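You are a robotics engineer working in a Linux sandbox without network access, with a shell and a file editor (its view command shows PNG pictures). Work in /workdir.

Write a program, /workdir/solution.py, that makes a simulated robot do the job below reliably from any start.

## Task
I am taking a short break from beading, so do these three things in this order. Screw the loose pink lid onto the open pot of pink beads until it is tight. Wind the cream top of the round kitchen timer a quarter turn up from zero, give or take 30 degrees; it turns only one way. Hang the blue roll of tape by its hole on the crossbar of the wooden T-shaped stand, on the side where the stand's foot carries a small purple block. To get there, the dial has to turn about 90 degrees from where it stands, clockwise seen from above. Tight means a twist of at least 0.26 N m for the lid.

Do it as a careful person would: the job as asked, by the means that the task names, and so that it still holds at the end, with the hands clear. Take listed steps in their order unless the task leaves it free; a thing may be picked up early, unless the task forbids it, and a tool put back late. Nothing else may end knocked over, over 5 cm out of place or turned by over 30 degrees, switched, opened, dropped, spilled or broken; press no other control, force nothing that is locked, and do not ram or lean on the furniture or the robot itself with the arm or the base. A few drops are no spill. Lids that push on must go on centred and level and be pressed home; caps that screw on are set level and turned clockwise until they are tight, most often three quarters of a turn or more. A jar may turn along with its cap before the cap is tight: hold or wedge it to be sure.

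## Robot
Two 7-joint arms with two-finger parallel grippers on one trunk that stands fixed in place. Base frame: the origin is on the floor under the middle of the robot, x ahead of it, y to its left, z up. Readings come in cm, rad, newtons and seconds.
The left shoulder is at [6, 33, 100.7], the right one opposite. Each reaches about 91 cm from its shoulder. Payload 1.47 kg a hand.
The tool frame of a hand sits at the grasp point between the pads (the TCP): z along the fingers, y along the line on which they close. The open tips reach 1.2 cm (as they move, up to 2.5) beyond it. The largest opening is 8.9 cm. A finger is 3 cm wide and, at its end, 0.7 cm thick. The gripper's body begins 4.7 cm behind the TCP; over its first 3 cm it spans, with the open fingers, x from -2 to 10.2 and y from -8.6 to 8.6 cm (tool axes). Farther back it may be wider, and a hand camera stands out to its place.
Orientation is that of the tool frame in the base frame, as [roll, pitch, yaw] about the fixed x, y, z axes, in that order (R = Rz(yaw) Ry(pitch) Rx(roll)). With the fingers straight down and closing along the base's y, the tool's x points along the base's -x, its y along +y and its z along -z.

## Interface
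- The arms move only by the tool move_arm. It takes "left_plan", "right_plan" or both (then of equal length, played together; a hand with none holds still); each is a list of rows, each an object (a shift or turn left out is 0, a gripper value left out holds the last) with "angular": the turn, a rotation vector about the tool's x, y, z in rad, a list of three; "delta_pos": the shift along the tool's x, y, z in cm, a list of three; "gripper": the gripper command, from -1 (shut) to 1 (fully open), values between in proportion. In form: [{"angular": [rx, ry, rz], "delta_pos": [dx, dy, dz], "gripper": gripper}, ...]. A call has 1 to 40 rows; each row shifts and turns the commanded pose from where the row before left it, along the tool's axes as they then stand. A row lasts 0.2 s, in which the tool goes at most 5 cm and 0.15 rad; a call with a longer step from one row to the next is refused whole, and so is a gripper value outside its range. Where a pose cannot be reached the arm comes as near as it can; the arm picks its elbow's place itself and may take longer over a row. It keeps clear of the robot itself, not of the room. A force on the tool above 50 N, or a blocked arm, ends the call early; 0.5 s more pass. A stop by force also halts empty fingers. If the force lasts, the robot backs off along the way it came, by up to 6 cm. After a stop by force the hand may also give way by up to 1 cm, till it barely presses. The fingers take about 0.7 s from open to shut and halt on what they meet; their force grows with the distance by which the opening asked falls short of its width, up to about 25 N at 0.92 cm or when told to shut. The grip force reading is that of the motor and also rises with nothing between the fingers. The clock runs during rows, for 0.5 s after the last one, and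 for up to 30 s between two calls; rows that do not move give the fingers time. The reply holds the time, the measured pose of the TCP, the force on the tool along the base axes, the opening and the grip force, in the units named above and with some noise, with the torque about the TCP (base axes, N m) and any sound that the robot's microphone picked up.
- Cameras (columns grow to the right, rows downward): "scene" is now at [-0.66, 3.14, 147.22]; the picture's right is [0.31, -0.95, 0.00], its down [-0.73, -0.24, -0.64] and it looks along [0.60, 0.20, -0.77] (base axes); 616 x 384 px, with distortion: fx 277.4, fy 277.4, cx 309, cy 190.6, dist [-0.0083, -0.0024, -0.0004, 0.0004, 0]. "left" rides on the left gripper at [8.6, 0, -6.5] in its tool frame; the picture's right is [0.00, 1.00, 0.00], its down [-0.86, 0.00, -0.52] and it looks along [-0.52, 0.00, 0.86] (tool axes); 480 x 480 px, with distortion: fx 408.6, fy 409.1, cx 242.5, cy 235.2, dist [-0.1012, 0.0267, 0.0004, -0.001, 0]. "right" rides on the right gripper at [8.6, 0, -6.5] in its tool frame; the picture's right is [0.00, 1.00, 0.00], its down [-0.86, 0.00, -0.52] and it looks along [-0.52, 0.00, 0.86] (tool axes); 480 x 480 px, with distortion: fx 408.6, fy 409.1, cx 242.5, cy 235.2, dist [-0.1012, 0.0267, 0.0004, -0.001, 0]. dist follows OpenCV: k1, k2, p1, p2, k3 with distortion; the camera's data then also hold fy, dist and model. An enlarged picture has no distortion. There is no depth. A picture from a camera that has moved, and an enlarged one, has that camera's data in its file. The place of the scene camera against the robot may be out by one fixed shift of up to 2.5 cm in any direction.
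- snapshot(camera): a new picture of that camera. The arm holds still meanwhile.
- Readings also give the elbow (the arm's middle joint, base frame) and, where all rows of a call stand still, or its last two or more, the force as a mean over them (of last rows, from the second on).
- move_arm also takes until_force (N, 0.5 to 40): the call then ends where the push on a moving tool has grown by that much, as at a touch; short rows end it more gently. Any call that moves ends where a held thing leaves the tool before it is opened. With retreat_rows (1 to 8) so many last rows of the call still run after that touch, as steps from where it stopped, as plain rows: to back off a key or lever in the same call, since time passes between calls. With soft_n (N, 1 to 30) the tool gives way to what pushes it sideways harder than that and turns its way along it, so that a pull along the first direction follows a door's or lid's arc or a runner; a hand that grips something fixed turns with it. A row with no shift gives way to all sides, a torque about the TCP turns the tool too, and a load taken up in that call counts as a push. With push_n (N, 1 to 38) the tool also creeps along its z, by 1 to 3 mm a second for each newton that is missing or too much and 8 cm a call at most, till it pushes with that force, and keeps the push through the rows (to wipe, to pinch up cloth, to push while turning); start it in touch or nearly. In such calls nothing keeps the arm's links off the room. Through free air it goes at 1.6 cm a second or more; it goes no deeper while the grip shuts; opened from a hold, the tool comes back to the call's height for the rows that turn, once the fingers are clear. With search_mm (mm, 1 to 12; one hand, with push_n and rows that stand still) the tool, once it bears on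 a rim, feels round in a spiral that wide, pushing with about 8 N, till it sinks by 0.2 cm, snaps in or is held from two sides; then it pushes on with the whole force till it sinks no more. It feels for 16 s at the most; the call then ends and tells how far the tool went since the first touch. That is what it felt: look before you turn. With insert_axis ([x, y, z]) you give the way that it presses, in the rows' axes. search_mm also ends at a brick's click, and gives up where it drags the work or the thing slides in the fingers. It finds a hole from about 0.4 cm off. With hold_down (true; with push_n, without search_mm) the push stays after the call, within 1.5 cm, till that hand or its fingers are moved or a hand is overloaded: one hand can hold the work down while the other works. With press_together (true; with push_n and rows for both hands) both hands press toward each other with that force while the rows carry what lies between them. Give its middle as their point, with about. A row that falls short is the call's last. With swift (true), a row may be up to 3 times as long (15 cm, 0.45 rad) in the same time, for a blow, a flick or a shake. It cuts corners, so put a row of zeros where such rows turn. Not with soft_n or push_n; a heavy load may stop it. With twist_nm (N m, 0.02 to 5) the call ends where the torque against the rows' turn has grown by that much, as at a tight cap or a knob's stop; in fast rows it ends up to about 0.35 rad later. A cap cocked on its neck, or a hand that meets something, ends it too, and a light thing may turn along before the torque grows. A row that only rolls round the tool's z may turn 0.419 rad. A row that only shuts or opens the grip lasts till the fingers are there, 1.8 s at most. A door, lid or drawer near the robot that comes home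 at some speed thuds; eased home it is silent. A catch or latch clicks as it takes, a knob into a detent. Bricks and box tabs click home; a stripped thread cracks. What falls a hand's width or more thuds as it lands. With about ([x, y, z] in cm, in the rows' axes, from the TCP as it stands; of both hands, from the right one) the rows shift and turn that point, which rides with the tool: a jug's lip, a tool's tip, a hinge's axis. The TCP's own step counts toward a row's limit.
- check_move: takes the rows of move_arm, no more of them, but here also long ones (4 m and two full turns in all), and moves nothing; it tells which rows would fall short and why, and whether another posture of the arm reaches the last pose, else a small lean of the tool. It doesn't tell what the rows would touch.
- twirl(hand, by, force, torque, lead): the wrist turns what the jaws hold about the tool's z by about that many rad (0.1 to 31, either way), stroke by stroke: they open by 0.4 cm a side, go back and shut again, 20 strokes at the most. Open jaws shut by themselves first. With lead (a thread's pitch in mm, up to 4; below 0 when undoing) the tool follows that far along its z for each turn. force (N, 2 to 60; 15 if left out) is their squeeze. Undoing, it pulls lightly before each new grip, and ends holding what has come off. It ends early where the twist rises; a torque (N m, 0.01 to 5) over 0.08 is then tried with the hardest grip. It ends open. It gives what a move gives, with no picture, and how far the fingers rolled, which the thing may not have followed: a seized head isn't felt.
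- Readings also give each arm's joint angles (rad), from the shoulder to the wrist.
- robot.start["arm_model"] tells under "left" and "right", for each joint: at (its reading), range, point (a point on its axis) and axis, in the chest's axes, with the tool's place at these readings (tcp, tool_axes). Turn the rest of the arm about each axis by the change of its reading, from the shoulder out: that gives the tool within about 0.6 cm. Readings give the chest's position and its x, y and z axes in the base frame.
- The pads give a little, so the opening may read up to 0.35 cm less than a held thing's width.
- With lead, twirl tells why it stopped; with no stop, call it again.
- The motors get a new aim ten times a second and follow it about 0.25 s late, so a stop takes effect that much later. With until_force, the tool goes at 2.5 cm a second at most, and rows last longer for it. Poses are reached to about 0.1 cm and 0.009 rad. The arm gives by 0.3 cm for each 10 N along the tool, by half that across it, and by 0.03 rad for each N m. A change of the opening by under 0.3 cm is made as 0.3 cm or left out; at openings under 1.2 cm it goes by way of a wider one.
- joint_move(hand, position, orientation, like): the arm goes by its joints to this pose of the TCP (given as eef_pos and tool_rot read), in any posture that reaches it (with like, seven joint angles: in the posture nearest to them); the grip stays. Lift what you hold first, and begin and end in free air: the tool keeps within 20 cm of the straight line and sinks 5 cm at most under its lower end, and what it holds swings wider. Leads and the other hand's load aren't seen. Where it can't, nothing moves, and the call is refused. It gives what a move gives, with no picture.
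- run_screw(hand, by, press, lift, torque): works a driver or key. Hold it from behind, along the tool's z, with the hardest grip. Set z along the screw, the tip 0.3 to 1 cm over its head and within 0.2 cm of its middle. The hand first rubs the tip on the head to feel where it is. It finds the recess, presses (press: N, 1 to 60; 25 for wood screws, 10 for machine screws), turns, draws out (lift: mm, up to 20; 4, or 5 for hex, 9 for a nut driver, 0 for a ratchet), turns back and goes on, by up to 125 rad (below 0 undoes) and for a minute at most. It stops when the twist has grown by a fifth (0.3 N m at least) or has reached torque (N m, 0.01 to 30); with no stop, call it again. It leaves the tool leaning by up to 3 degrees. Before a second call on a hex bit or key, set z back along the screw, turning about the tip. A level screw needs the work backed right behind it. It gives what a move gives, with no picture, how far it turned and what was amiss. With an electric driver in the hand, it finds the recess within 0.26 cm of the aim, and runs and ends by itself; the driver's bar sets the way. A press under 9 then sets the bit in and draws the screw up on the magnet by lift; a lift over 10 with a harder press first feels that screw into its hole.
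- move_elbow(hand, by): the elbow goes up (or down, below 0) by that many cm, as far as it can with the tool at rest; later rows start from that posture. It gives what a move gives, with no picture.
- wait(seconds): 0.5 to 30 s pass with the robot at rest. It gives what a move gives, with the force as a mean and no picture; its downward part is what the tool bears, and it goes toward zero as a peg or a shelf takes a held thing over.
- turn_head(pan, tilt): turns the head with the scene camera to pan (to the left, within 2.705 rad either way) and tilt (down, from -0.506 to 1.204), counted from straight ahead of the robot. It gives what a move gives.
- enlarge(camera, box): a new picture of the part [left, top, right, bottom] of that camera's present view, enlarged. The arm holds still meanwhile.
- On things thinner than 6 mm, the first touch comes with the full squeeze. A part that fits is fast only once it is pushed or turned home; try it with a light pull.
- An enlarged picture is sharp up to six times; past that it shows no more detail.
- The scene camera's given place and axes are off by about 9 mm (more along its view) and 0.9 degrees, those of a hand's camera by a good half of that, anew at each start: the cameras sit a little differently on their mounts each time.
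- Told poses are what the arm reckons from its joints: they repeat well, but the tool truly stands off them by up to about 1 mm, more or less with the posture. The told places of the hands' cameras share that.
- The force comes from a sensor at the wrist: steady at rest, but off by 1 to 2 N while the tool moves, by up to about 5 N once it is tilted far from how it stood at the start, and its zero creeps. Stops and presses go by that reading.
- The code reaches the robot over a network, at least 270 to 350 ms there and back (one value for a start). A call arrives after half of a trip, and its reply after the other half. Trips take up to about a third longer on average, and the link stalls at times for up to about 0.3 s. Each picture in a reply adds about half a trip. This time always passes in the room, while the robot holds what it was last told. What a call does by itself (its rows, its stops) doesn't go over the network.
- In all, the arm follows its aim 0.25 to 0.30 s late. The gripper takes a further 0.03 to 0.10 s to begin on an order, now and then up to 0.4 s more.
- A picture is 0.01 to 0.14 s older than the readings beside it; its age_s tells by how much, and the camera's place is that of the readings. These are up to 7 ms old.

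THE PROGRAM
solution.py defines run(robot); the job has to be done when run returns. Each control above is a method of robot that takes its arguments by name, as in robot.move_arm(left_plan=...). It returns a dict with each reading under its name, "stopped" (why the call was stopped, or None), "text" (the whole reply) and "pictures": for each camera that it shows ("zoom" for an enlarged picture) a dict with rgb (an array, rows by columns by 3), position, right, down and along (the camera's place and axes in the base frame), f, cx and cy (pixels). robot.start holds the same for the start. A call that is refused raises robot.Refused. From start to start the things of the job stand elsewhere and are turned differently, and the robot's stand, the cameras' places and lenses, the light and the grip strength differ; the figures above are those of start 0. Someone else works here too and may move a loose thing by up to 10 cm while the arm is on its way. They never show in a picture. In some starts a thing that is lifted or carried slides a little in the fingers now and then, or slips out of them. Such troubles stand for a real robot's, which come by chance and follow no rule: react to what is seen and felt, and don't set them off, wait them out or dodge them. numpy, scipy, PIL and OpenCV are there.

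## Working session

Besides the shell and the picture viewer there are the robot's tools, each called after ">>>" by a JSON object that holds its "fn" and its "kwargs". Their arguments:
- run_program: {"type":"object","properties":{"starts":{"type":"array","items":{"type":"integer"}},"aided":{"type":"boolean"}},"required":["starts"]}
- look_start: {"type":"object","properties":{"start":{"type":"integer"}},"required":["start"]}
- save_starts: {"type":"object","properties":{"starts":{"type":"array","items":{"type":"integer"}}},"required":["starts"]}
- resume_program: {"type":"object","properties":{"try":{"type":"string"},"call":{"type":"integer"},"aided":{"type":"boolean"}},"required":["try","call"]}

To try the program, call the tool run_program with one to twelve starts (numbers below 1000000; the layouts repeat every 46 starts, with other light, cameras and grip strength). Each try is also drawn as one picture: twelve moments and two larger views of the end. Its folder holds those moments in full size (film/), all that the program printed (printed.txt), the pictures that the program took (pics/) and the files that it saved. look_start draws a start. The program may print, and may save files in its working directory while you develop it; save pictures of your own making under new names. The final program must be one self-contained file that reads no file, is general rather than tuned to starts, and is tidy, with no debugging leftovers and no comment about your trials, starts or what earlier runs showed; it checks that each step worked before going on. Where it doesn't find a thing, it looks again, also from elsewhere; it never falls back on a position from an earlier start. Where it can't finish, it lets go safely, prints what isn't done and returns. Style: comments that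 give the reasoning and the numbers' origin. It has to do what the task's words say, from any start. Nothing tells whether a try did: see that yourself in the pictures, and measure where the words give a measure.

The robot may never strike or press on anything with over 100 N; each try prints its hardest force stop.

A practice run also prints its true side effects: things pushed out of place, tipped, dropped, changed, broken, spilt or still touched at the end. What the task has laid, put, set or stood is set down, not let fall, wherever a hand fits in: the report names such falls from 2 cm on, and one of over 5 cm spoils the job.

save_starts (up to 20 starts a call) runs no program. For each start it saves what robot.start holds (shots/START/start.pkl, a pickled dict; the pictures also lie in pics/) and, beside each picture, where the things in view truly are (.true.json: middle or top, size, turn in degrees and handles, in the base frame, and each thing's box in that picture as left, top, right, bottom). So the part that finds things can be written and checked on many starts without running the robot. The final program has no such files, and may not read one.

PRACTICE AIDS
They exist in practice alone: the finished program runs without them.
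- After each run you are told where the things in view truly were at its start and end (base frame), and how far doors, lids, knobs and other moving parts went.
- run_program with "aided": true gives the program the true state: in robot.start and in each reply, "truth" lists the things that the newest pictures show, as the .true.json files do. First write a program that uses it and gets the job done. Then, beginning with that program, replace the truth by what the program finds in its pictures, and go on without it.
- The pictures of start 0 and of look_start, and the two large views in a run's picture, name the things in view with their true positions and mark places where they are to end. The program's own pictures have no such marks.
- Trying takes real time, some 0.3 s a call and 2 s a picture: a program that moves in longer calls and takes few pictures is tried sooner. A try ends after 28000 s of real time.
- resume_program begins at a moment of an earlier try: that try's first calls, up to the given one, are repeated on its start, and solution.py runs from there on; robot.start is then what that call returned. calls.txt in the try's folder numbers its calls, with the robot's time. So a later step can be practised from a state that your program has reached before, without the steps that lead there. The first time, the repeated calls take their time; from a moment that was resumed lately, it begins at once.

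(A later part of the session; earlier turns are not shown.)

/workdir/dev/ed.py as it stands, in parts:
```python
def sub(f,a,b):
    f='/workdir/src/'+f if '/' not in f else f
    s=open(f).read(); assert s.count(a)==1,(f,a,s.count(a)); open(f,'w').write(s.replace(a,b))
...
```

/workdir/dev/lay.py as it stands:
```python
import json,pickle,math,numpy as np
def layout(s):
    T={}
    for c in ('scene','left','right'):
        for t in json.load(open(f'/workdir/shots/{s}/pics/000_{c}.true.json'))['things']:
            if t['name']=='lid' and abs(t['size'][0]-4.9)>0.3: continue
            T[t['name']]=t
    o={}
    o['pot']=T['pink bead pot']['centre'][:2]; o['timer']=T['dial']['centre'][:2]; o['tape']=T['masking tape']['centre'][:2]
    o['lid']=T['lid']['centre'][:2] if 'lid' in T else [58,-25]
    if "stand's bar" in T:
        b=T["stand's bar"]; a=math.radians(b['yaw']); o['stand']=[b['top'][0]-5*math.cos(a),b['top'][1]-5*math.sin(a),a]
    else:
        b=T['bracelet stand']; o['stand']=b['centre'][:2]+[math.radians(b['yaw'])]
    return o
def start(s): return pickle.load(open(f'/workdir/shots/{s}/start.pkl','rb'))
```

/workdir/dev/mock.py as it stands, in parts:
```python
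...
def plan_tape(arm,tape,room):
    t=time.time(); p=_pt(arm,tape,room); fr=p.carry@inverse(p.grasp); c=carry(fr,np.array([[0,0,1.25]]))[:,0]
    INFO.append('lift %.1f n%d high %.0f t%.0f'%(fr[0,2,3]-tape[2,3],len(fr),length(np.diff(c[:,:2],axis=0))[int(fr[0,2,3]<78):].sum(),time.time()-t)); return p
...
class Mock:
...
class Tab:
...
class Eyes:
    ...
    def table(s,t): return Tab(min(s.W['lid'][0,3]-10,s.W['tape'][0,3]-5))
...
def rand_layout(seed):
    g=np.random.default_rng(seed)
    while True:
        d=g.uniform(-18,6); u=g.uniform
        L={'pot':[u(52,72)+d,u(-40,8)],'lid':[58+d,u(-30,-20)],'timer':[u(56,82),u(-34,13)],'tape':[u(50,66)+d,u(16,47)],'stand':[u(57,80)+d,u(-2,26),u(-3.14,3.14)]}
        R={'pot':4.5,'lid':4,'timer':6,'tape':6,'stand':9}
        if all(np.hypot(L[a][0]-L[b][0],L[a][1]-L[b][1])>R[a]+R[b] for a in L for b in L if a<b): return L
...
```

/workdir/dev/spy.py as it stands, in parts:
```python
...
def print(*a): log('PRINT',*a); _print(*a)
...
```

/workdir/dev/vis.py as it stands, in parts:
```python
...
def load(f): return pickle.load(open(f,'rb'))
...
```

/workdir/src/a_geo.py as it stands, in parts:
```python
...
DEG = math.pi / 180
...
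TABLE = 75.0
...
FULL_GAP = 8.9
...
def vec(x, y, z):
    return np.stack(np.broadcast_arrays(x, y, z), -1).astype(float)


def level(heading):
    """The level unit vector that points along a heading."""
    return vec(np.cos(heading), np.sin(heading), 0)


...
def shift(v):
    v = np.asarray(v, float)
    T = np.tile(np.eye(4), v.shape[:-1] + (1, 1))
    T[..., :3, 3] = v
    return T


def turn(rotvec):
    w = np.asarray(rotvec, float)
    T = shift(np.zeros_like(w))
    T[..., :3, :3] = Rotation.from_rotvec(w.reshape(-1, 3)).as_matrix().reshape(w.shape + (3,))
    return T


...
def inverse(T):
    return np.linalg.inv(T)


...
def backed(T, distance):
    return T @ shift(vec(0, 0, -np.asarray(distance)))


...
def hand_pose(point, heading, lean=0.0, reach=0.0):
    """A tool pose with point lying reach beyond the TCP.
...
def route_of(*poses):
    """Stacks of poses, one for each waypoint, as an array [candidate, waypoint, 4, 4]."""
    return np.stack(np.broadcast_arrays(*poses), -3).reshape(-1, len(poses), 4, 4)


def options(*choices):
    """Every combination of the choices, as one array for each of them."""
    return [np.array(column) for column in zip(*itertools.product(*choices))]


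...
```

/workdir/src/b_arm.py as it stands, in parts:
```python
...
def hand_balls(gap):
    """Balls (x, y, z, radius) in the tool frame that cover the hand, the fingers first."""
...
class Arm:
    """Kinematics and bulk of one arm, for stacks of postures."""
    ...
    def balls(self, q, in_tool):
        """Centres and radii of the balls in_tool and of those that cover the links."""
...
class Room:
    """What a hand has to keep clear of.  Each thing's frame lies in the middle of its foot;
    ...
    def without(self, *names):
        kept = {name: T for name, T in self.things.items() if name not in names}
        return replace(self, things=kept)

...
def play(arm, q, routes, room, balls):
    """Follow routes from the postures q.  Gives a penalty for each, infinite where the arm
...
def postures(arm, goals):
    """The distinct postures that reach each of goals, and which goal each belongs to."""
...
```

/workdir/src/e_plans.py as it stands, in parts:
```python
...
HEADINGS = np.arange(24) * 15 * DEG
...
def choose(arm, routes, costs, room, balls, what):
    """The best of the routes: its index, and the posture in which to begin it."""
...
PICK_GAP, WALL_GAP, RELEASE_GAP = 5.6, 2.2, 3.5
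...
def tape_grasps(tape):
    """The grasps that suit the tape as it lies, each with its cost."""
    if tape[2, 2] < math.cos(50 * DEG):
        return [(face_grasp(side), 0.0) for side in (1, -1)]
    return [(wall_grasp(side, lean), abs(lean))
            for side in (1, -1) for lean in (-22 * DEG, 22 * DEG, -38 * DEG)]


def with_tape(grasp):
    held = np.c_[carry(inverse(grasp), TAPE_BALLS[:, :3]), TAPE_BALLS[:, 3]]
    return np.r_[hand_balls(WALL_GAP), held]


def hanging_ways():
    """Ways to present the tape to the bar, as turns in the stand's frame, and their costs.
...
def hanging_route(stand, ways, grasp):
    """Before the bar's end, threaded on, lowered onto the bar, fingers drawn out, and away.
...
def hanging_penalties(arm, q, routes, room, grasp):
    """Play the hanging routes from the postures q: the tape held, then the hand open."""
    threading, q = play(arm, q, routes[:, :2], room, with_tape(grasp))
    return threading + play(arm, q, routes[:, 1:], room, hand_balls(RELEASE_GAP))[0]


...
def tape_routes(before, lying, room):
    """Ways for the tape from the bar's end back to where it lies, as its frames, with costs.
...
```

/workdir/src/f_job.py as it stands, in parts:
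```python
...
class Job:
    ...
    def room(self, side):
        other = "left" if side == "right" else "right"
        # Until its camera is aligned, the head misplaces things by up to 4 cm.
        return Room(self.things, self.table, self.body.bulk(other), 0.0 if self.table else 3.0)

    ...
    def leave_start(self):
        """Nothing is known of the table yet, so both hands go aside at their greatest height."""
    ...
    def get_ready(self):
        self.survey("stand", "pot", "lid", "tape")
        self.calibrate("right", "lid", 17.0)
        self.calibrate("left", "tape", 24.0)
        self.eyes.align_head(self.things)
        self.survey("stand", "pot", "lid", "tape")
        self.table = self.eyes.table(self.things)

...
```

View /workdir/runs/034_start161/film.png

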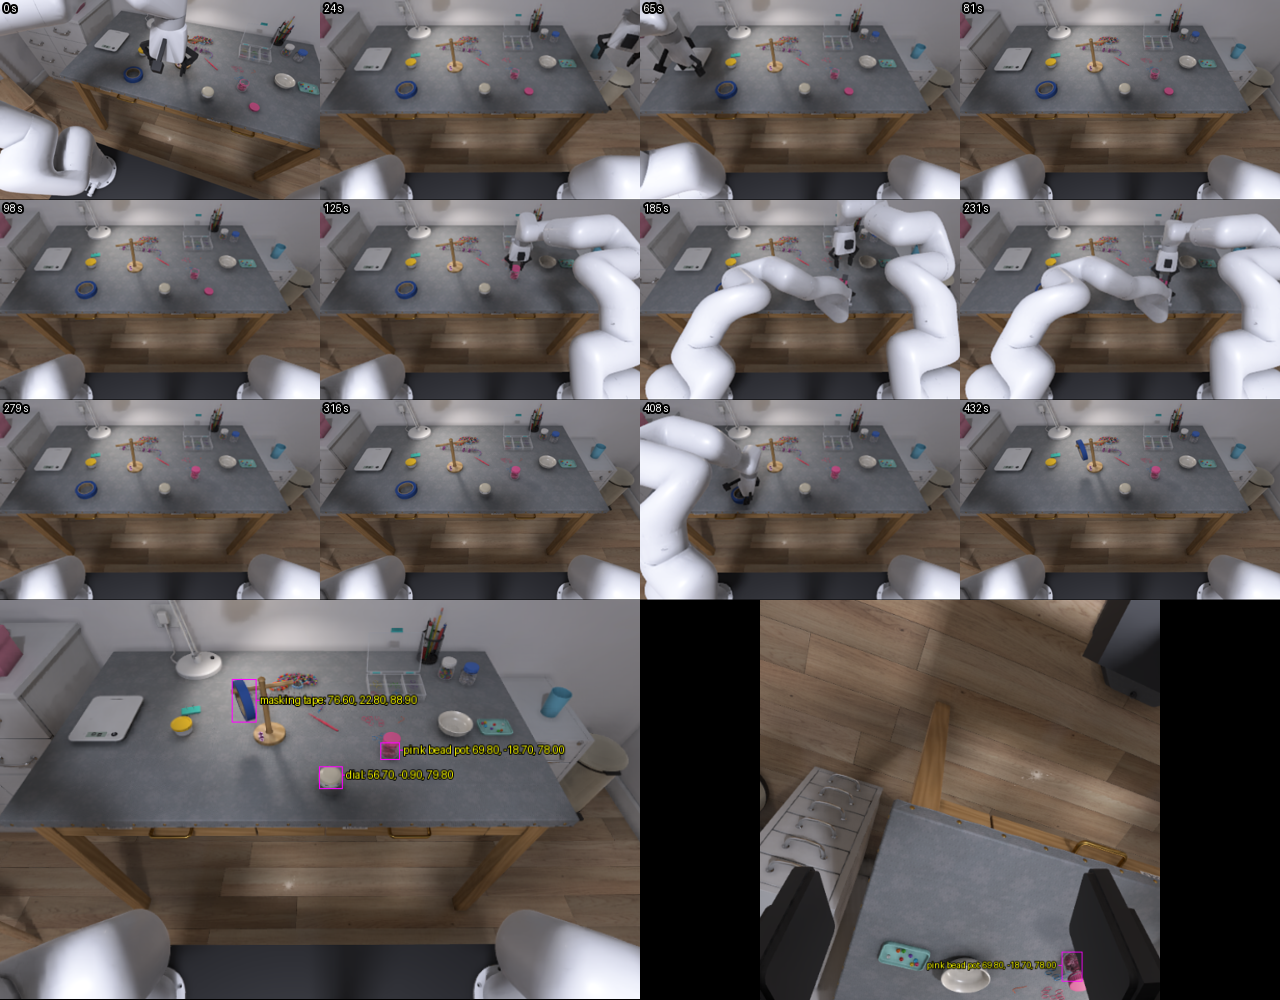

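```bash
cd /workdir; cut -c1-170 runs/034_start146/log.txt; cat dev/mock.py
```

```text
   7 == clear the view True {} None
  14   see 9 scene stand 0.74 [ 2.03 -1.04] moved 2.6 yaw -0
  14   see 10 scene pot 0.38 [-0.98  9.12] moved 3.5 
  14   see 11 scene pot 0.94 [ 1.16 -1.12] moved 1.3 
  14   see 12 scene lid 1.00 [ 58.85 -26.04] moved 1.3 
  14   see 13 scene timer 0.96 [ 1.19 -1.2 ] moved 2.1 
  14   see 14 scene tape 0.95 [ 1.73 -1.09] moved 2.7 
  25   see 18 right stand 0.62 [-0.58  0.88] moved 5.7 yaw -15
  25   see 19 right stand 0.60 [-0.45  1.86] moved 0.4 yaw 64
  25   see 20 right stand 0.40 [-26.13  11.52] moved 11.4 yaw 87
  25   see 21 right stand 0.54 [-0.08  4.84] moved 10.7 yaw 7
  25   see 22 right stand 0.22 [-1.88 -9.84] moved 6.3 yaw 70
  42   see 27 right lid 1.00 [0.75 0.44] moved 1.5 
  53 calib right [ 0.23 -0.04  0.  ] [-0.42 -0.32 -0.13] [ 0.84 -0.25  0.47]
  64   see 41 left tape 0.75 [-0.5   0.49] moved 2.7 
  69   see 43 left tape 0.73 [-0.4   0.58] moved 0.1 
  80 calib left [-0.05  0.12  0.  ] [0.3  0.05 0.54] [-0.24  0.23  0.48]
  84   see 56 scene lid 1.00 [ 0.83 -1.03] moved 1.2 
  84   see 57 scene tape 0.96 [ 1.74 -1.09] moved 2.2 
  84   see 58 scene stand 0.74 [ 2.02 -1.04] moved 3.2 yaw -0
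  84 align [ 0.15  0.77 -2.28] [ 0.59 -0.81 -0.11]
  84   see 60 scene stand 0.77 [0.2  0.08] moved 1.1 yaw -0
  84   see 61 scene pot 0.94 [0.18 0.  ] moved 1.5 
  84   see 62 scene lid 1.00 [0.11 0.03] moved 0.1 
  84   see 63 scene timer 0.99 [0.21 0.04] moved 1.6 
  84   see 64 scene tape 0.94 [-0.13  0.02] moved 0.1 
  84 == find the things True {'pink bead pot': -160.0, 'kitchen timer': 112.0} 0.0
  84   see 71 scene stand 0.77 [0.2  0.08] moved 0.0 yaw 0
  84   see 72 scene pot 0.95 [0.18 0.  ] moved 0.0 
  84   see 73 scene lid 1.00 [0.11 0.03] moved 0.0 
  84   see 74 scene timer 0.98 [0.2  0.04] moved 0.0 
  84   see 75 scene tape 0.95 [-0.13  0.03] moved 0.0 
 102   see 78 right pot 0.99 [ 0.26 -0.08] moved 0.1 
 108   see 81 right lid 1.00 [ 0.22 -0.11] moved 0.2 
 116 grasp right lid 4.87 25.0
 119 held 87 lid 0.98 slid [ 0.06 -0.25 -0.08] tipped 0.1 err [ 0.15 -0.18 -0.05] tilt 0.1 true 0
 119   see 87 right pot 0.99 [ 0.23 -0.13] moved 0.1 
 123   stop move_arm stopped in row 6 (right hand): the force on the tool changed by as muc {'until_force': 3}
 123   at right [ 54.87 -32.79  83.32] {'until_force': 3}
 131   stop move_arm stopped in row 2 (right hand): it sank and bears again, or is held fro {'push_n': 6, 'search_mm': 5}
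 131 SEARCH stopped in row 2 (right hand): it sank and bears again, or is held from two sides; the commanded pose is now the measured one
 131   at right [ 54.61 -32.56  82.82] {'push_n': 6, 'search_mm': 5}
 137   at right [ 55.31 -32.87  82.66] {'push_n': 14}
 141   see 95 right pot 0.25 [ 0.08 -0.09] moved 0.8 
 141   see 95 right closed_pot 0.94 [ 0.09 -0.05] moved 0.8 
 141   see 96 right closed_pot 0.94 [ 0.11 -0.05] moved 0.8 
 141 lid on; pot yaw 169.0
 153   see 101 left closed_pot 0.94 [-0.12  0.18] moved 0.3 
 162 grasp left pot 5.07 24.8
 168   see 108 right closed_pot 0.90 [ 0.29 -0.03] moved 0.5 
 175 grasp right lid 4.87 24.8
 187 stroke [-0.04, 0.01, 0.01, 0.01, 0.04, 0.03, 0.05] [ 0.4 -0.1 -0.1]
 192 grasp right lid 4.87 24.7
 205 stroke [-0.03, -0.01, 0.02, 0.01, 0.03, 0.04, 0.03] [ 0.3 -0.4  0. ]
 211 grasp right lid 4.87 24.8
 220 stroke [-0.03, -0.0, 0.17, 0.22, 0.3, 0.4] [0.6 0.  0.2]
 222   see 138 right closed_pot 1.00 [ 0.17 -0.14] moved 0.1 
 230 == screw the lid tight True {'pink bead pot': 166.0, 'kitchen timer': 112.0} 0.0
 230 == put the pot back True {'pink bead pot': 166.0, 'kitchen timer': 112.0} 0.0
 236   see 147 scene stand 0.77 [0.2  0.08] moved 0.0 yaw -0
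 236   see 148 scene closed_pot 1.00 [ 0.22 -0.02] moved 0.1 
 236   see 149 scene timer 0.99 [0.21 0.04] moved 0.0 
 236   see 150 scene tape 0.94 [-0.12  0.02] moved 0.0 
 250   see 154 right timer 1.00 [ 0.21 -0.  ] moved 0.0 
 258 grasp right timer 6.13 24.7
 271 wound right 101
 271 == wind the timer True {'pink bead pot': 166.0, 'kitchen timer': 112.0} 0.0
 274 hangs 167 False 0.00 [ -2.62 -32.04   1.2 ]
 274   see 169 scene stand 0.78 [0.19 0.08] moved 0.0 yaw -0
 274   see 170 scene closed_pot 0.97 [ 0.21 -0.01] moved 0.0 
 274   see 171 scene timer 0.98 [0.25 0.05] moved 0.1 
 274   see 172 scene tape 0.95 [-0.12  0.02] moved 0.0 
 286   see 176 left stand 0.65 [0.05 0.06] moved 0.1 yaw -1
 289 tape plan [[59.0, 45.0, 78.0], [45.0, 9.0, 78.0], [52.0, 10.0, 92.0]]
 303   see 180 left tape 0.88 [-0.01  0.23] moved 0.2 
 305   see 182 left tape 0.94 [0.03 0.19] moved 0.1 
 310 grasp left tape 2.13 24.6
 318 held 186 tape 0.72 slid [-0.11  0.39 -0.04] tipped 0.6 err [-0.03  0.3  -0.08] tilt 75.6 true 104
 318   see 188 scene stand 0.34 [2.9  0.65] moved 2.9 yaw -0
 327   stop move_arm stopped in row 6 (left hand): the force on the tool changed by as much {'until_force': 2.5}
 327   at left [57.71  8.21 85.31] {'until_force': 2.5}
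 336 hangs 198 True 0.90 [ 7.12  0.19 13.9 ]
 336 == hang up the tape True {'pink bead pot': 166.0, 'kitchen timer': 107.0} 90.6
 336 == clear the hands True {'pink bead pot': 166.0, 'kitchen timer': 107.0} 90.6
 336 PRINT All is done.
"""kinematic mock: runs the Job's planning on layouts (true or random), reporting failures"""
import os; os.environ['OMP_NUM_THREADS']='1'
import sys,time,io,contextlib,traceback
sys.path.insert(0,'/workdir/dev')
import lay
for f in ('a_geo','b_arm','d_body','e_plans','f_job'): exec(compile(open(f'/workdir/src/{f}.py').read(),f,'exec'))
def log(*a): pass
_pt=plan_tape; INFO=[]
def plan_tape(arm,tape,room):
    t=time.time(); p=_pt(arm,tape,room); fr=p.carry@inverse(p.grasp); c=carry(fr,np.array([[0,0,1.25]]))[:,0]
    INFO.append('lift %.1f n%d high %.0f t%.0f'%(fr[0,2,3]-tape[2,3],len(fr),length(np.diff(c[:,:2],axis=0))[int(fr[0,2,3]<78):].sum(),time.time()-t)); return p
class Refused(Exception): pass
class Mock:
    Refused=Refused
    def __init__(s,st,W):
        s.start=dict(st); s.W=W; s.arms={h:Arm(st,h) for h in ('left','right')}; s.q={h:np.array(st[h+'_joint angles']) for h in s.arms}
        s.gap={h:8.9 for h in s.arms}; s.t=0; s.held={}; s.turned=0; s.press={h:None for h in s.arms}; s.jm=0; s.minclear=99; s.moves=[]
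    def T(s,h): return s.arms[h].pose(s.q[h][None])[0]
    def rep(s,stopped=None):
        r={'time_s':s.t,'stopped':stopped}
        for h in s.arms:
            T=s.T(h); r[h+'_eef_pos']=origin(T).tolist(); r[h+'_tool_rot']=Rotation.from_matrix(T[:3,:3]).as_euler('xyz').tolist()
            r[h+'_joint angles']=s.q[h].tolist(); r[h+'_finger_gap']=s.gap[h]
            r[h+'_ft_force']=[0,0,0 if s.press[h] is None else 33*(s.press[h]-T[2,3])]
            r[h+'_torque']=[0,0,max(0,s.turned/DEG-255)*0.015 if s.held.get(h,('',))[0]=='lid' else 0]
        return r
    def turn_head(s,**k): return s.rep()
    def joint_move(s,hand,position,orientation,like):
        s.q[hand]=np.array(like); s.t+=2; s.jm+=1; return s.rep()
    def move_arm(s,left_plan=None,right_plan=None,until_force=None,**k):
        h='left' if left_plan else 'right'; T=s.T(h); s.t+=0.85
        for r in left_plan or right_plan:
            s.t+=0.2
            if 'gripper' in r:
                g=(r['gripper']+1)*8.9/2; s.t+=1
                if g==0:
                    tip=origin(backed(T,-2.2)); d={n:length(tip-origin(s.W[n])-z*UP) for n,z in (('pot',2.4),('lid',0.1),('timer',4.3))}
                    d['tape']=abs(length(tip-origin(s.W['tape']))-4.4); n=min(d,key=d.get)
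                    if d[n]>1.3: print('missed',d); s.gap[h]=0; continue
                    s.gap[h]={'pot':5.15,'lid':4.9,'timer':6.15,'tape':2.2}[n]; s.held[h]=(n,inverse(T)@s.W[n])
                    if n=='timer': s.press[h]=T[2,3]
                    if n=='pot' and h=='right': s.moves.append(origin(s.W['pot'])[:2].round())
                else:
                    s.gap[h]=g; s.held.pop(h,None); s.press[h]=None
            if 'delta_pos' in r:
                assert length(np.array(r['delta_pos']))<=5 and length(np.array(r['angular']))<=0.15,r
                N=T@shift(r['delta_pos'])@turn(r['angular']); n=s.held.get(h,('',))[0]
                if n=='lid' and length(origin(s.W['lid']-s.W['pot'])[:2])<0.3:
                    if until_force and (N@s.held[h][1])[2,3]<TABLE+5.35: return s.rep('force')
                    if s.W['lid'][2,3]<TABLE+5.7: s.turned-=rotvec_of(N@inverse(T))[2]
                if n=='pot' and until_force and (N@s.held[h][1])[2,3]<TABLE-0.05: return s.rep('force')
                q,ok=s.arms[h].solve(s.q[h][None],N[None],10); s.q[h]=q[0]; T=N
                if n and n!='timer':
                    new=s.T(h)@s.held[h][1]
                    if n=='pot' and s.turned>1: s.W['lid']=new@inverse(s.W['pot'])@s.W['lid']
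                    s.W[n]=new
        return s.rep()
class Tab:
    def __init__(s,e): s.e=e
    def to_clutter(s,p): return np.full(p.shape[:-1],50.0)
    def to_unusable(s,p): return p[...,0]-s.e
class Si:
    def __init__(s,f): s.frame=f; s.share=1; s.views=[None]
def facing_purple(v,f): return f
def grounded(frame): return raised(frame, TABLE - frame[2, 3])
class Eyes:
    SURE=0.7
    def __init__(s,body): s.W=body.robot.W; s.body=body
    def true(s,n):
        T=s.W[n.split()[-1]]; return T if n in('stand','tape') else shift([T[0,3],T[1,3],TABLE])
    def search(s,o,n,last): return Si(s.true(n))
    def inspect(s,o,n,*a): return Si(s.true(n))
    def snapshot(s,side): pass
    def close_up(s,side,n,g): return Si(s.true(n))
    def calibrate(s,side,n,p,g): return s.true(n)
    def align_head(s,t): pass
    def table(s,t): return Tab(min(s.W['lid'][0,3]-10,s.W['tape'][0,3]-5))
    def lid_and_pot(s,lid,pot): return s.W['lid'],s.true('pot')
    def tape_in_hand(s,t): return t
    def stand_moved(s,*a): return None
    def lid_upturned(s,*a): return False
    def lid_state(s,*a): return 'on'
    def tape_hangs(s,st): return s.W['tape'][2,3]>85
def rand_layout(seed):
    g=np.random.default_rng(seed)
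    while True:
        d=g.uniform(-18,6); u=g.uniform
        L={'pot':[u(52,72)+d,u(-40,8)],'lid':[58+d,u(-30,-20)],'timer':[u(56,82),u(-34,13)],'tape':[u(50,66)+d,u(16,47)],'stand':[u(57,80)+d,u(-2,26),u(-3.14,3.14)]}
        R={'pot':4.5,'lid':4,'timer':6,'tape':6,'stand':9}
        if all(np.hypot(L[a][0]-L[b][0],L[a][1]-L[b][1])>R[a]+R[b] for a in L for b in L if a<b): return L
if __name__=='__main__':
  for s in eval(sys.argv[1]):
    L=lay.layout(s) if s<20 else rand_layout(s)
    if s in (1,2,6,8,9,11,15): L['lid']=[{2:38}.get(s,56),-22 if s not in (9,15) else -32]
    W={k:shift([*v[:2],TABLE]) for k,v in L.items()}; W['stand']=W['stand']@turn([0,0,L['stand'][2]])
    INFO.clear(); m=Mock(lay.start(s%20),W); t=time.time(); b=io.StringIO()
    with contextlib.redirect_stdout(b):
        try:
            if os.environ.get('TAPE'):
                j=Job(m); j.leave_start(); j.get_ready(); j.lid_on=True; j.things.pop('lid'); j.rings_at=1020
                if os.environ['TAPE']=='edge': W['tape']=W['tape']@shift([0,0,5.6])@turn([0,0,s*1.0])@turn([0,math.pi/2,0])@shift([0,0,-1.25])
                j.hang_tape(); print('All is done.')
            else: run(m)
        except Exception: traceback.print_exc(file=b,limit=-3)
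    out=[l for l in b.getvalue().split('\n') if l and not l.startswith(('seat','tight '))]
    out=[l.split(' False')[0] if l.startswith('hang') else ' '.join(l.split()[:3]) if l.startswith('wound') else l for l in out]
    bad=not out or out[0]!='All is done.'
    if bad or len(sys.argv)<3: print(s,'%ds jm%d cpu%d'%(m.t,m.jm,time.time()-t),[x.tolist() for x in m.moves],'|'.join(out),INFO,{k:np.round(v,1).tolist() for k,v in L.items()} if bad else '',flush=True)
```

View /workdir/runs/034_start146/film.png

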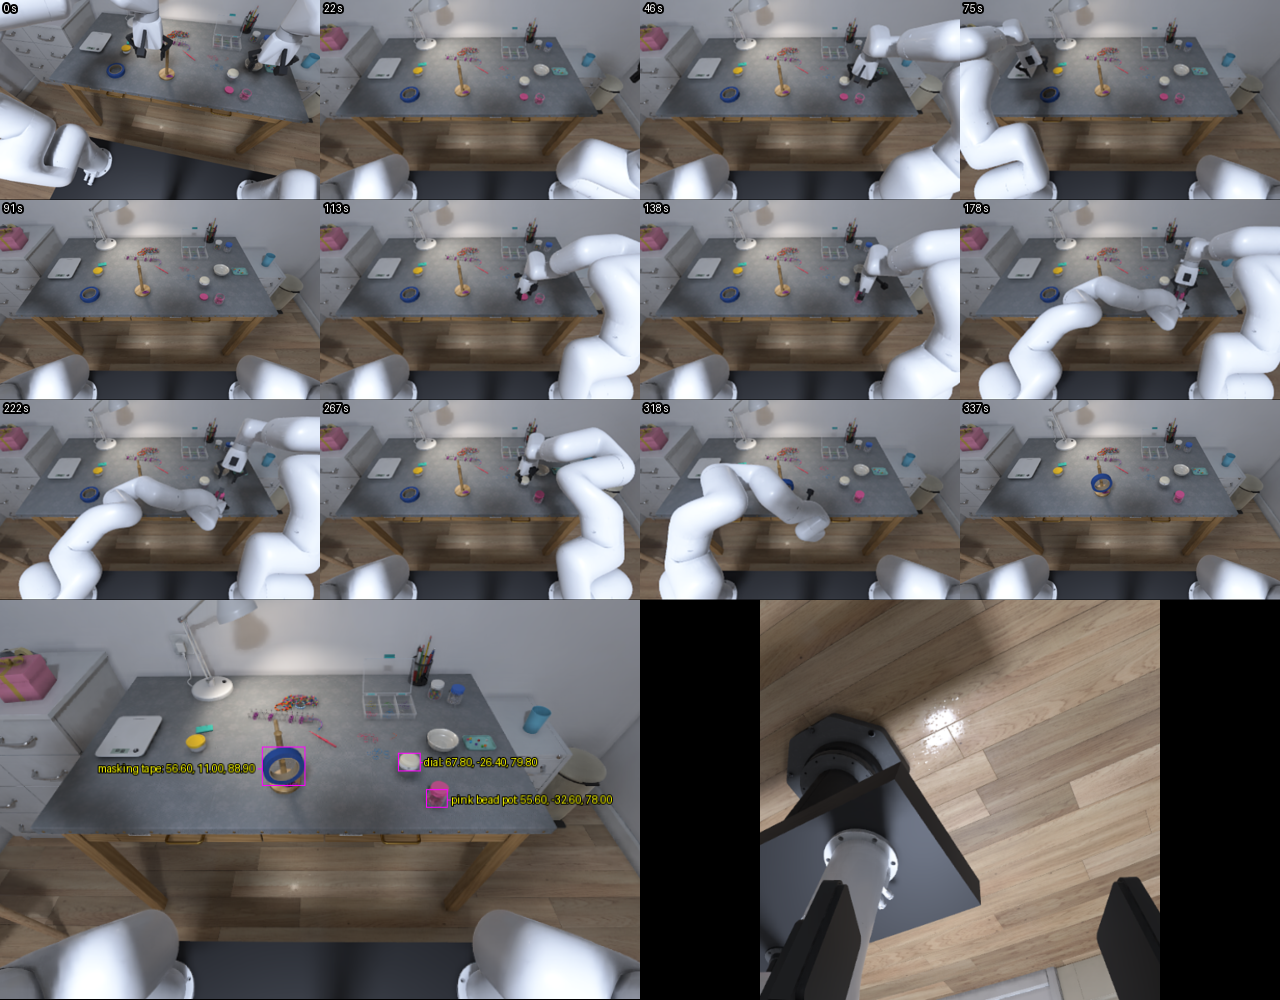

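```bash
cd /workdir; cat dev/ed.py; python3 - <<'E'
import sys; sys.path.insert(0,'dev')
from ed import *
sub('dev/mock.py',"INFO.append('lift","n=p.way[:3,2]; INFO.append('over %.1f'%(-3.8*n[0]*n[2]/np.sqrt(1-n[2]**2))); INFO.append('lift")
E
(TAPE=flat timeout 560 python3 dev/mock.py "range(0,50)" > /tmp/base_a.txt &  TAPE=flat timeout 560 python3 dev/mock.py "range(50,100)" > /tmp/base_b.txt; wait); cat /tmp/base_?.txt | wc -l; cat /tmp/base_?.txt | grep -v "All is done" | cut -c1-300; cat /tmp/base_?.txt | grep -o "over [-0-9.]*" | sort | uniq -c
```

```text
def sub(f,a,b):
    f='/workdir/src/'+f if '/' not in f else f
    s=open(f).read(); assert s.count(a)==1,(f,a,s.count(a)); open(f,'w').write(s.replace(a,b))
def cut(f,a,b,new):
    f='/workdir/src/'+f if '/' not in f else f
    s=open(f).read(); i=s.index(a); j=s.index(b,i); open(f,'w').write(s[:i]+new+s[j:])
82
28 43s jm10 cpu10 [] Traceback (most recent call last):|  File "f_job", line 453, in pick_tape|  File "/workdir/dev/mock.py", line 10, in plan_tape|    t=time.time(); p=_pt(arm,tape,room); fr=p.carry@inverse(p.grasp); c=carry(fr,np.array([[0,0,1.25]]))[:,0]|                     ~~~^^^^^^^^^^^^^^^|  
82 47s jm12 cpu6 [] Traceback (most recent call last):|  File "f_job", line 453, in pick_tape|  File "/workdir/dev/mock.py", line 10, in plan_tape|    t=time.time(); p=_pt(arm,tape,room); fr=p.carry@inverse(p.grasp); c=carry(fr,np.array([[0,0,1.25]]))[:,0]|                     ~~~^^^^^^^^^^^^^^^|  F
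     28 over -0.0
     25 over 0.0
     25 over 0.6
      2 over 0.9
```

```bash
cd /workdir; cat /tmp/base_?.txt | grep -v "All is done" | rev | cut -c1-330 | rev;  cat /tmp/base_?.txt | grep "All is done" | cut -c1-120 | head -30
```

```text
0 80s jm18 cpu14 [] All is done. ['over 0.6', 'lift 2.5 n3 high 6 t8'] 
1 70s jm14 cpu14 [] All is done. ['over 0.6', 'lift 2.5 n3 high 11 t8'] 
2 70s jm14 cpu12 [] All is done. ['over 0.6', 'lift 2.5 n3 high 8 t8'] 
3 77s jm16 cpu12 [] All is done. ['over 0.0', 'lift 8.0 n4 high 38 t8'] 
4 78s jm17 cpu13 [] All is done. ['over 0.6', 'lift 2.5 n3 high 6 t8'] 
5 69s jm13 cpu12 [] All is done. ['over 0.6', 'lift 8.0 n3 high 15 t8'] 
6 72s jm15 cpu13 [] All is done. ['over -0.0', 'lift 2.5 n3 high 13 t8'] 
7 74s jm15 cpu11 [] All is done. ['over 0.0', 'lift 2.5 n3 high 21 t7'] 
8 76s jm15 cpu13 [] All is done. ['over 0.9', 'lift 2.5 n3 high 6 t8'] 
9 69s jm13 cpu14 [] All is done. ['over 0.6', 'lift 2.5 n3 high 9 t8'] 
10 71s jm14 cpu12 [] All is done. ['over 0.0', 'lift 2.5 n3 high 19 t8'] 
11 72s jm15 cpu16 [] All is done. ['over 0.6', 'lift 2.5 n3 high 11 t10'] 
12 77s jm15 cpu11 [] All is done. ['over 0.0', 'lift 8.0 n4 high 46 t5'] 
13 78s jm16 cpu11 [] All is done. ['over 0.0', 'lift 8.0 n4 high 35 t6'] 
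14 71s jm14 cpu21 [] All is done. ['over 0.6', 'lift 2.5 n3 high 6 t14'] 
15 74s jm15 cpu14 [] All is done. ['over 0.6', 'lift 2.5 n3 high 6 t8'] 
16 79s jm18 cpu12 [] All is done. ['over -0.0', 'lift 8.0 n4 high 36 t7'] 
17 76s jm16 cpu16 [] All is done. ['over -0.0', 'lift 8.0 n3 high 12 t12'] 
18 74s jm15 cpu10 [] All is done. ['over 0.6', 'lift 2.5 n3 high 8 t6'] 
19 73s jm15 cpu14 [] All is done. ['over 0.6', 'lift 2.5 n3 high 9 t9'] 
20 71s jm14 cpu11 [] All is done. ['over -0.0', 'lift 2.5 n3 high 16 t6'] 
21 81s jm18 cpu15 [] All is done. ['over -0.0', 'lift 8.0 n4 high 45 t8'] 
22 69s jm13 cpu13 [] All is done. ['over 0.6', 'lift 2.5 n3 high 9 t7'] 
23 76s jm16 cpu11 [] All is done. ['over -0.0', 'lift 2.5 n3 high 6 t6'] 
24 81s jm17 cpu11 [] All is done. ['over 0.0', 'lift 8.0 n4 high 38 t6'] 
25 72s jm15 cpu15 [] All is done. ['over 0.6', 'lift 2.5 n3 high 8 t10'] 
26 74s jm15 cpu13 [] All is done. ['over 0.0', 'lift 2.5 n3 high 9 t7'] 
27 74s jm15 cpu12 [] All is done. ['over -0.0', 'lift 2.5 n3 high 6 t7'] 
29 72s jm15 cpu13 [] All is done. ['over 0.6', 'lift 2.5 n3 high 7 t9'] 
30 71s jm14 cpu14 [] All is done. ['over -0.0', 'lift 8.0 n4 high 39 t9'] bash: rev: command not found
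bash: rev: command not found
```

```bash
cd /workdir; cat /tmp/base_?.txt | grep -v "All is done" | python3 -c "
import sys
for l in sys.stdin: print(l[:4], l[-330:])"; cat dev/lay.py; grep -h "tape plan" -B40 runs/02[4-9]*/log.txt | head -0; python3 - <<'E'
import glob,json,re,pickle,numpy as np
seen={}
for d in sorted(glob.glob('/workdir/runs/*_start*')):
    n=int(d.split('start')[-1])%46
    try: t=pickle.load(open(d+'/table.pkl','rb'))[2]
    except Exception: continue
    seen.setdefault(n,t)
for n in sorted(seen):
    t=seen[n]; S=t['stand']; e=S[:3,3]+8.5*S[:3,0]
    print(n,'stand',S[:2,3].round(),'yaw %.0f'%np.degrees(np.arctan2(S[1,0],S[0,0])),'end',e[:2].round(),'d %.0f'%np.hypot(e[0]-6,e[1]-33),' '.join('%s %s'%(k,t[k][:2,3].round()) for k in ('pot','lid','timer','tape') if k in t))
E
```

```text
28 4 m); fr=p.carry@inverse(p.grasp); c=carry(fr,np.array([[0,0,1.25]]))[:,0]|                     ~~~^^^^^^^^^^^^^^^|  File "e_plans", line 359, in plan_tape|Unfinished: found no way to bring the tape to the bar [] {'pot': [72.1, -3.2], 'lid': [60.4, -29.7], 'timer': [57.3, -18.5], 'tape': [66.5, 45.5], 'stand': [71.7, 20.0, -1.1]}

82 4 oom); fr=p.carry@inverse(p.grasp); c=carry(fr,np.array([[0,0,1.25]]))[:,0]|                     ~~~^^^^^^^^^^^^^^^|  File "e_plans", line 359, in plan_tape|Unfinished: found no way to bring the tape to the bar [] {'pot': [75.0, -29.6], 'lid': [63.9, -20.2], 'timer': [66.6, 10.1], 'tape': [59.5, 25.5], 'stand': [84.8, 2.1, 0.1]}

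import json,pickle,math,numpy as np
def layout(s):
    T={}
    for c in ('scene','left','right'):
        for t in json.load(open(f'/workdir/shots/{s}/pics/000_{c}.true.json'))['things']:
            if t['name']=='lid' and abs(t['size'][0]-4.9)>0.3: continue
            T[t['name']]=t
    o={}
    o['pot']=T['pink bead pot']['centre'][:2]; o['timer']=T['dial']['centre'][:2]; o['tape']=T['masking tape']['centre'][:2]
    o['lid']=T['lid']['centre'][:2] if 'lid' in T else [58,-25]
    if "stand's bar" in T:
        b=T["stand's bar"]; a=math.radians(b['yaw']); o['stand']=[b['top'][0]-5*math.cos(a),b['top'][1]-5*math.sin(a),a]
    else:
        b=T['bracelet stand']; o['stand']=b['centre'][:2]+[math.radians(b['yaw'])]
    return o
def start(s): return pickle.load(open(f'/workdir/shots/{s}/start.pkl','rb'))
0 stand [74. 22.] yaw -127 end [68. 15.] d 65 pot [ 57. -11.] lid [ 58. -20.] timer [ 78. -24.] tape [55. 38.]
1 stand [74. 21.] yaw 81 end [75. 29.] d 69 pot [ 67. -12.] lid [ 53. -25.] timer [57.  1.] tape [55. 47.]
2 stand [56.  7.] yaw 135 end [50. 13.] d 48 pot [ 37. -14.] lid [ 33. -40.] timer [ 69. -20.] tape [38. 29.]
3 stand [40.  6.] yaw -128 end [35. -1.] d 45 pot [ 44. -10.] lid [ 33. -30.] timer [ 70. -12.] tape [34. 32.]
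4 stand [78. 16.] yaw -149 end [71. 12.] d 68 pot [ 65. -33.] lid [ 58. -25.] timer [67. -6.] tape [61. 35.]
5 stand [68. 14.] yaw 57 end [72. 21.] d 67 pot [57. -2.] lid [ 58. -30.] timer [ 65. -33.] tape [61. 33.]
6 stand [79. 15.] yaw 173 end [71. 16.] d 67 pot [ 78. -31.] lid [ 58. -30.] timer [ 58. -11.] tape [53. 29.]
7 stand [61.  8.] yaw -35 end [68.  3.] d 69 pot [ 55. -14.] lid [ 53. -25.] timer [ 72. -10.] tape [59. 28.]
8 stand [64. 12.] yaw -168 end [55. 11.] d 54 pot [ 55. -33.] lid [ 58. -25.] timer [ 68. -26.] tape [60. 44.]
9 stand [58. 10.] yaw 120 end [53. 17.] d 50 pot [ 62. -23.] lid [ 53. -25.] timer [57. -6.] tape [50. 37.]
10 stand [69.  6.] yaw -8 end [77.  5.] d 77 pot [48. -4.] lid [ 58. -30.] timer [ 59. -11.] tape [65. 24.]
11 stand [79. 14.] yaw 101 end [77. 22.] d 72 pot [ 64. -39.] lid [ 58. -30.] timer [ 59. -16.] tape [61. 32.]
12 stand [74. 18.] yaw -33 end [81. 13.] d 78 pot [54. -4.] lid [ 53. -30.] timer [ 58. -17.] tape [56. 44.]
13 stand [75.  9.] yaw 4 end [83.  9.] d 81 pot [ 66. -11.] lid [ 63. -30.] timer [ 82. -34.] tape [57. 23.]
14 stand [58. 13.] yaw 86 end [59. 21.] d 54 pot [ 53. -11.] lid [ 53. -25.] timer [76. 13.] tape [45. 16.]
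15 stand [76. 22.] yaw 95 end [75. 31.] d 69 pot [ 66. -23.] lid [ 53. -20.] timer [65.  7.] tape [48. 25.]
16 stand [82. 25.] yaw -85 end [83. 16.] d 79 pot [ 54. -13.] lid [ 63. -25.] timer [60.  2.] tape [67. 30.]
17 stand [78. 19.] yaw 141 end [72. 24.] d 66 pot [58.  8.] lid [ 58. -25.] timer [ 76. -30.] tape [67. 39.]
18 stand [76. 17.] yaw 79 end [77. 26.] d 72 pot [ 66. -18.] lid [ 58. -25.] timer [58. -2.] tape [66. 43.]
19 stand [58. -2.] yaw 88 end [58.  6.] d 59 pot [ 56. -39.] lid [ 58. -25.] timer [ 78. -27.] tape [52. 26.]
20 stand [80. 21.] yaw 66 end [83. 28.] d 77 pot [66.  2.] lid [ 58. -25.] timer [64. 16.] tape [64. 42.]
21 stand [71. 28.] yaw 170 end [62. 29.] d 56 pot [ 62. -35.] lid [ 58. -25.] timer [54. -3.] tape [50. 31.]
22 stand [72. 23.] yaw 55 end [77. 30.] d 71 pot [ 64. -16.] lid [ 53. -20.] timer [58.  5.] tape [64. 48.]
23 stand [78. 17.] yaw 105 end [76. 25.] d 70 pot [ 69. -18.] lid [ 58. -25.] timer [57. -1.] tape [59. 42.]
24 stand [68.  7.] yaw 7 end [77.  8.] d 75 pot [53.  3.] lid [ 58. -25.] timer [ 59. -16.] tape [54. 25.]
25 stand [73. 16.] yaw -1 end [82. 16.] d 77 pot [ 43. -28.] lid [ 53. -30.] timer [67. -9.] tape [49. 34.]
26 stand [67.  4.] yaw -174 end [58.  3.] d 60 pot [ 72. -25.] lid [ 58. -25.] timer [ 62. -15.] tape [62. 26.]
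27 stand [79. 17.] yaw 68 end [82. 25.] d 76 pot [ 75. -36.] lid [ 63. -25.] timer [57. -4.] tape [61. 22.]
28 stand [69.  8.] yaw -101 end [67.  0.] d 69 pot [ 50. -34.] lid [ 58. -25.] timer [ 76. -29.] tape [62. 27.]
29 stand [65. 12.] yaw -175 end [56. 11.] d 55 pot [52. -3.] lid [ 58. -20.] timer [51.  5.] tape [56. 33.]
30 stand [79. 19.] yaw 14 end [87. 21.] d 82 pot [ 70. -28.] lid [ 58. -25.] timer [73.  6.] tape [60. 23.]
31 stand [81. 24.] yaw 99 end [79. 32.] d 73 pot [ 70. -18.] lid [ 58. -25.] timer [62.  5.] tape [63. 28.]
32 stand [78. 14.] yaw 97 end [77. 22.] d 72 pot [72. -7.] lid [ 58. -30.] timer [56. -8.] tape [56. 27.]
33 stand [66. 13.] yaw -164 end [58. 10.] d 57 pot [ 55. -14.] lid [ 58. -30.] timer [ 74. -35.] tape [63. 30.]
```

```bash
cd /workdir; cat > /tmp/t28.py <<'E'
import sys; sys.argv=['x']
exec(open('/workdir/dev/mock.py').read().split("if __name__")[0])
s=28; L=rand_layout(s)
W={k:shift([*v[:2],TABLE]) for k,v in L.items()}; W['stand']=W['stand']@turn([0,0,L['stand'][2]])
m=Mock(lay.start(s%20),W); j=Job(m); j.leave_start(); j.get_ready(); j.things.pop('lid')
arm=j.arms['left']; room=j.room('left').without('tape'); tape=j.things['tape']
ways,wc=hanging_ways()
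for grasp,gc in tape_grasps(tape):
    routes=hanging_route(room.things['stand'],ways,grasp)
    q,which=postures(arm,routes[:,0])
    h=hanging_penalties(arm,q,routes[which],room,grasp)+wc[which]
    n=np.isfinite(h).sum(); print('grasp',gc,'hang ok',n,np.sort(h)[:8].round(1))
    index,place=options(np.argsort(h)[:min(n,60)],HEADINGS[::2]) if n else (None,None)
    if not n: continue
    before,lying=routes[which[index],0]@inverse(grasp),tape@turn(vec(0,0,place))
    for frames,risk in tape_routes(before,lying,room):
        back,pick=frames@grasp,lying@grasp
        c,ql=play(arm,q[index],back,room,with_tape(grasp))
        p,_=play(arm,ql,route_of(back[:,-1],pick,backed(pick,12.0)),room,hand_balls(PICK_GAP))
        ok=np.isfinite(c+p)
        print('   carry ok',np.isfinite(c).sum(),'both',ok.sum(),'ranks',np.unique(np.flatnonzero(ok)//12)[:10], (c+p+h[index]).min().round(1))
E
python3 /tmp/t28.py
```

```text
grasp 0.3839724354387525 hang ok 1 [15.5  inf  inf  inf  inf  inf  inf  inf]
   carry ok 0 both 0 ranks [] inf
   carry ok 0 both 0 ranks [] inf
   carry ok 0 both 0 ranks [] inf
   carry ok 0 both 0 ranks [] inf
   carry ok 0 both 0 ranks [] inf
   carry ok 0 both 0 ranks [] inf
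   carry ok 0 both 0 ranks [] inf
grasp 0.3839724354387525 hang ok 5 [ 7.4  7.4  7.9 10.8 12.6  inf  inf  inf]
   carry ok 0 both 0 ranks [] inf
   carry ok 0 both 0 ranks [] inf
   carry ok 0 both 0 ranks [] inf
   carry ok 0 both 0 ranks [] inf
   carry ok 0 both 0 ranks [] inf
   carry ok 0 both 0 ranks [] inf
   carry ok 1 both 1 ranks [1] 11.9
grasp 0.6632251157578453 hang ok 0 [inf inf inf inf inf inf inf inf]
grasp 0.3839724354387525 hang ok 4 [ 7.4  7.8  9.2 12.   inf  inf  inf  inf]
   carry ok 0 both 0 ranks [] inf
   carry ok 0 both 0 ranks [] inf
   carry ok 0 both 0 ranks [] inf
   carry ok 0 both 0 ranks [] inf
   carry ok 0 both 0 ranks [] inf
   carry ok 0 both 0 ranks [] inf
   carry ok 1 both 1 ranks [0] 11.6
grasp 0.3839724354387525 hang ok 1 [13.8  inf  inf  inf  inf  inf  inf  inf]
   carry ok 0 both 0 ranks [] inf
   carry ok 0 both 0 ranks [] inf
   carry ok 0 both 0 ranks [] inf
   carry ok 0 both 0 ranks [] inf
   carry ok 0 both 0 ranks [] inf
   carry ok 0 both 0 ranks [] inf
   carry ok 0 both 0 ranks [] inf
grasp 0.6632251157578453 hang ok 9 [ 7.6  7.6  7.7  8.4  8.7  8.9 10.2 10.3]
   carry ok 0 both 0 ranks [] inf
   carry ok 0 both 0 ranks [] inf
   carry ok 0 both 0 ranks [] inf
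   carry ok 0 both 0 ranks [] inf
   carry ok 0 both 0 ranks [] inf
   carry ok 0 both 0 ranks [] inf
   carry ok 4 both 3 ranks [0] 8.4
```

```bash
cd /workdir; cat > dev/hard.py <<'E'
"""plan_tape alone on layouts like the real ones; argv: range, yaw lo, yaw hi"""
import sys; A=sys.argv; sys.argv=['x']
exec(open('/workdir/dev/mock.py').read().split("if __name__")[0])
st=lay.start(0); arm=Arm(st,'left'); right=Arm(st,'right')
_,qp=choose(right,route_of(hand_pose(vec(24,-62,112),-60*DEG)),0,Room({}),hand_balls(FULL_GAP),'park'); c,r=right.balls(qp[None],hand_balls(8.9))
def layout(seed,lo,hi):
    g=np.random.default_rng(seed); u=g.uniform
    while True:
        L={'pot':[u(45,76),u(-38,8)],'timer':[u(52,80),u(-34,16)],'tape':[u(46,68),u(20,48)],'stand':[u(56,83),u(2,28),u(lo,hi)*DEG]}
        R={'pot':4.5,'timer':6,'tape':7,'stand':9}; e=np.array(L['stand'][:2])+8.5*level(L['stand'][2])[:2]
        if np.hypot(e[0]-6,e[1]-33)<83 and all(np.hypot(L[a][0]-L[b][0],L[a][1]-L[b][1])>R[a]+R[b] for a in L for b in L if a<b): return L
if __name__=='__main__':
  for s in eval(A[1]):
    L=layout(s,float(A[2]),float(A[3])); W={k:shift([*v[:2],TABLE]) for k,v in L.items()}; W['stand']=W['stand']@turn([0,0,L['stand'][2]])
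    room=Room(W,Tab(30),(c[0],r)).without('tape'); t=time.time(); INFO.clear()
    try: p=plan_tape(arm,W['tape'],room); out='ok '+str(INFO)
    except Unfinished: out='FAIL t%.0f'%(time.time()-t)
    print(s,out,'stand',np.round(L['stand'][:2]),'%.0f'%(L['stand'][2]/DEG),'tape',np.round(L['tape']),flush=True)
E
(timeout 570 python3 dev/hard.py "range(0,70)" -130 -20 > /tmp/h_a.txt &  timeout 570 python3 dev/hard.py "range(70,140)" -130 -20 > /tmp/h_b.txt; wait); cat /tmp/h_?.txt | wc -l; grep -h FAIL /tmp/h_?.txt;  cat /tmp/h_?.txt | grep -o "over [-0-9.]*" | sort | uniq -c
```

```text
140
     56 over -0.0
      5 over -0.6
      4 over -1.1
     65 over 0.0
      9 over 0.6
      1 over 0.9
```

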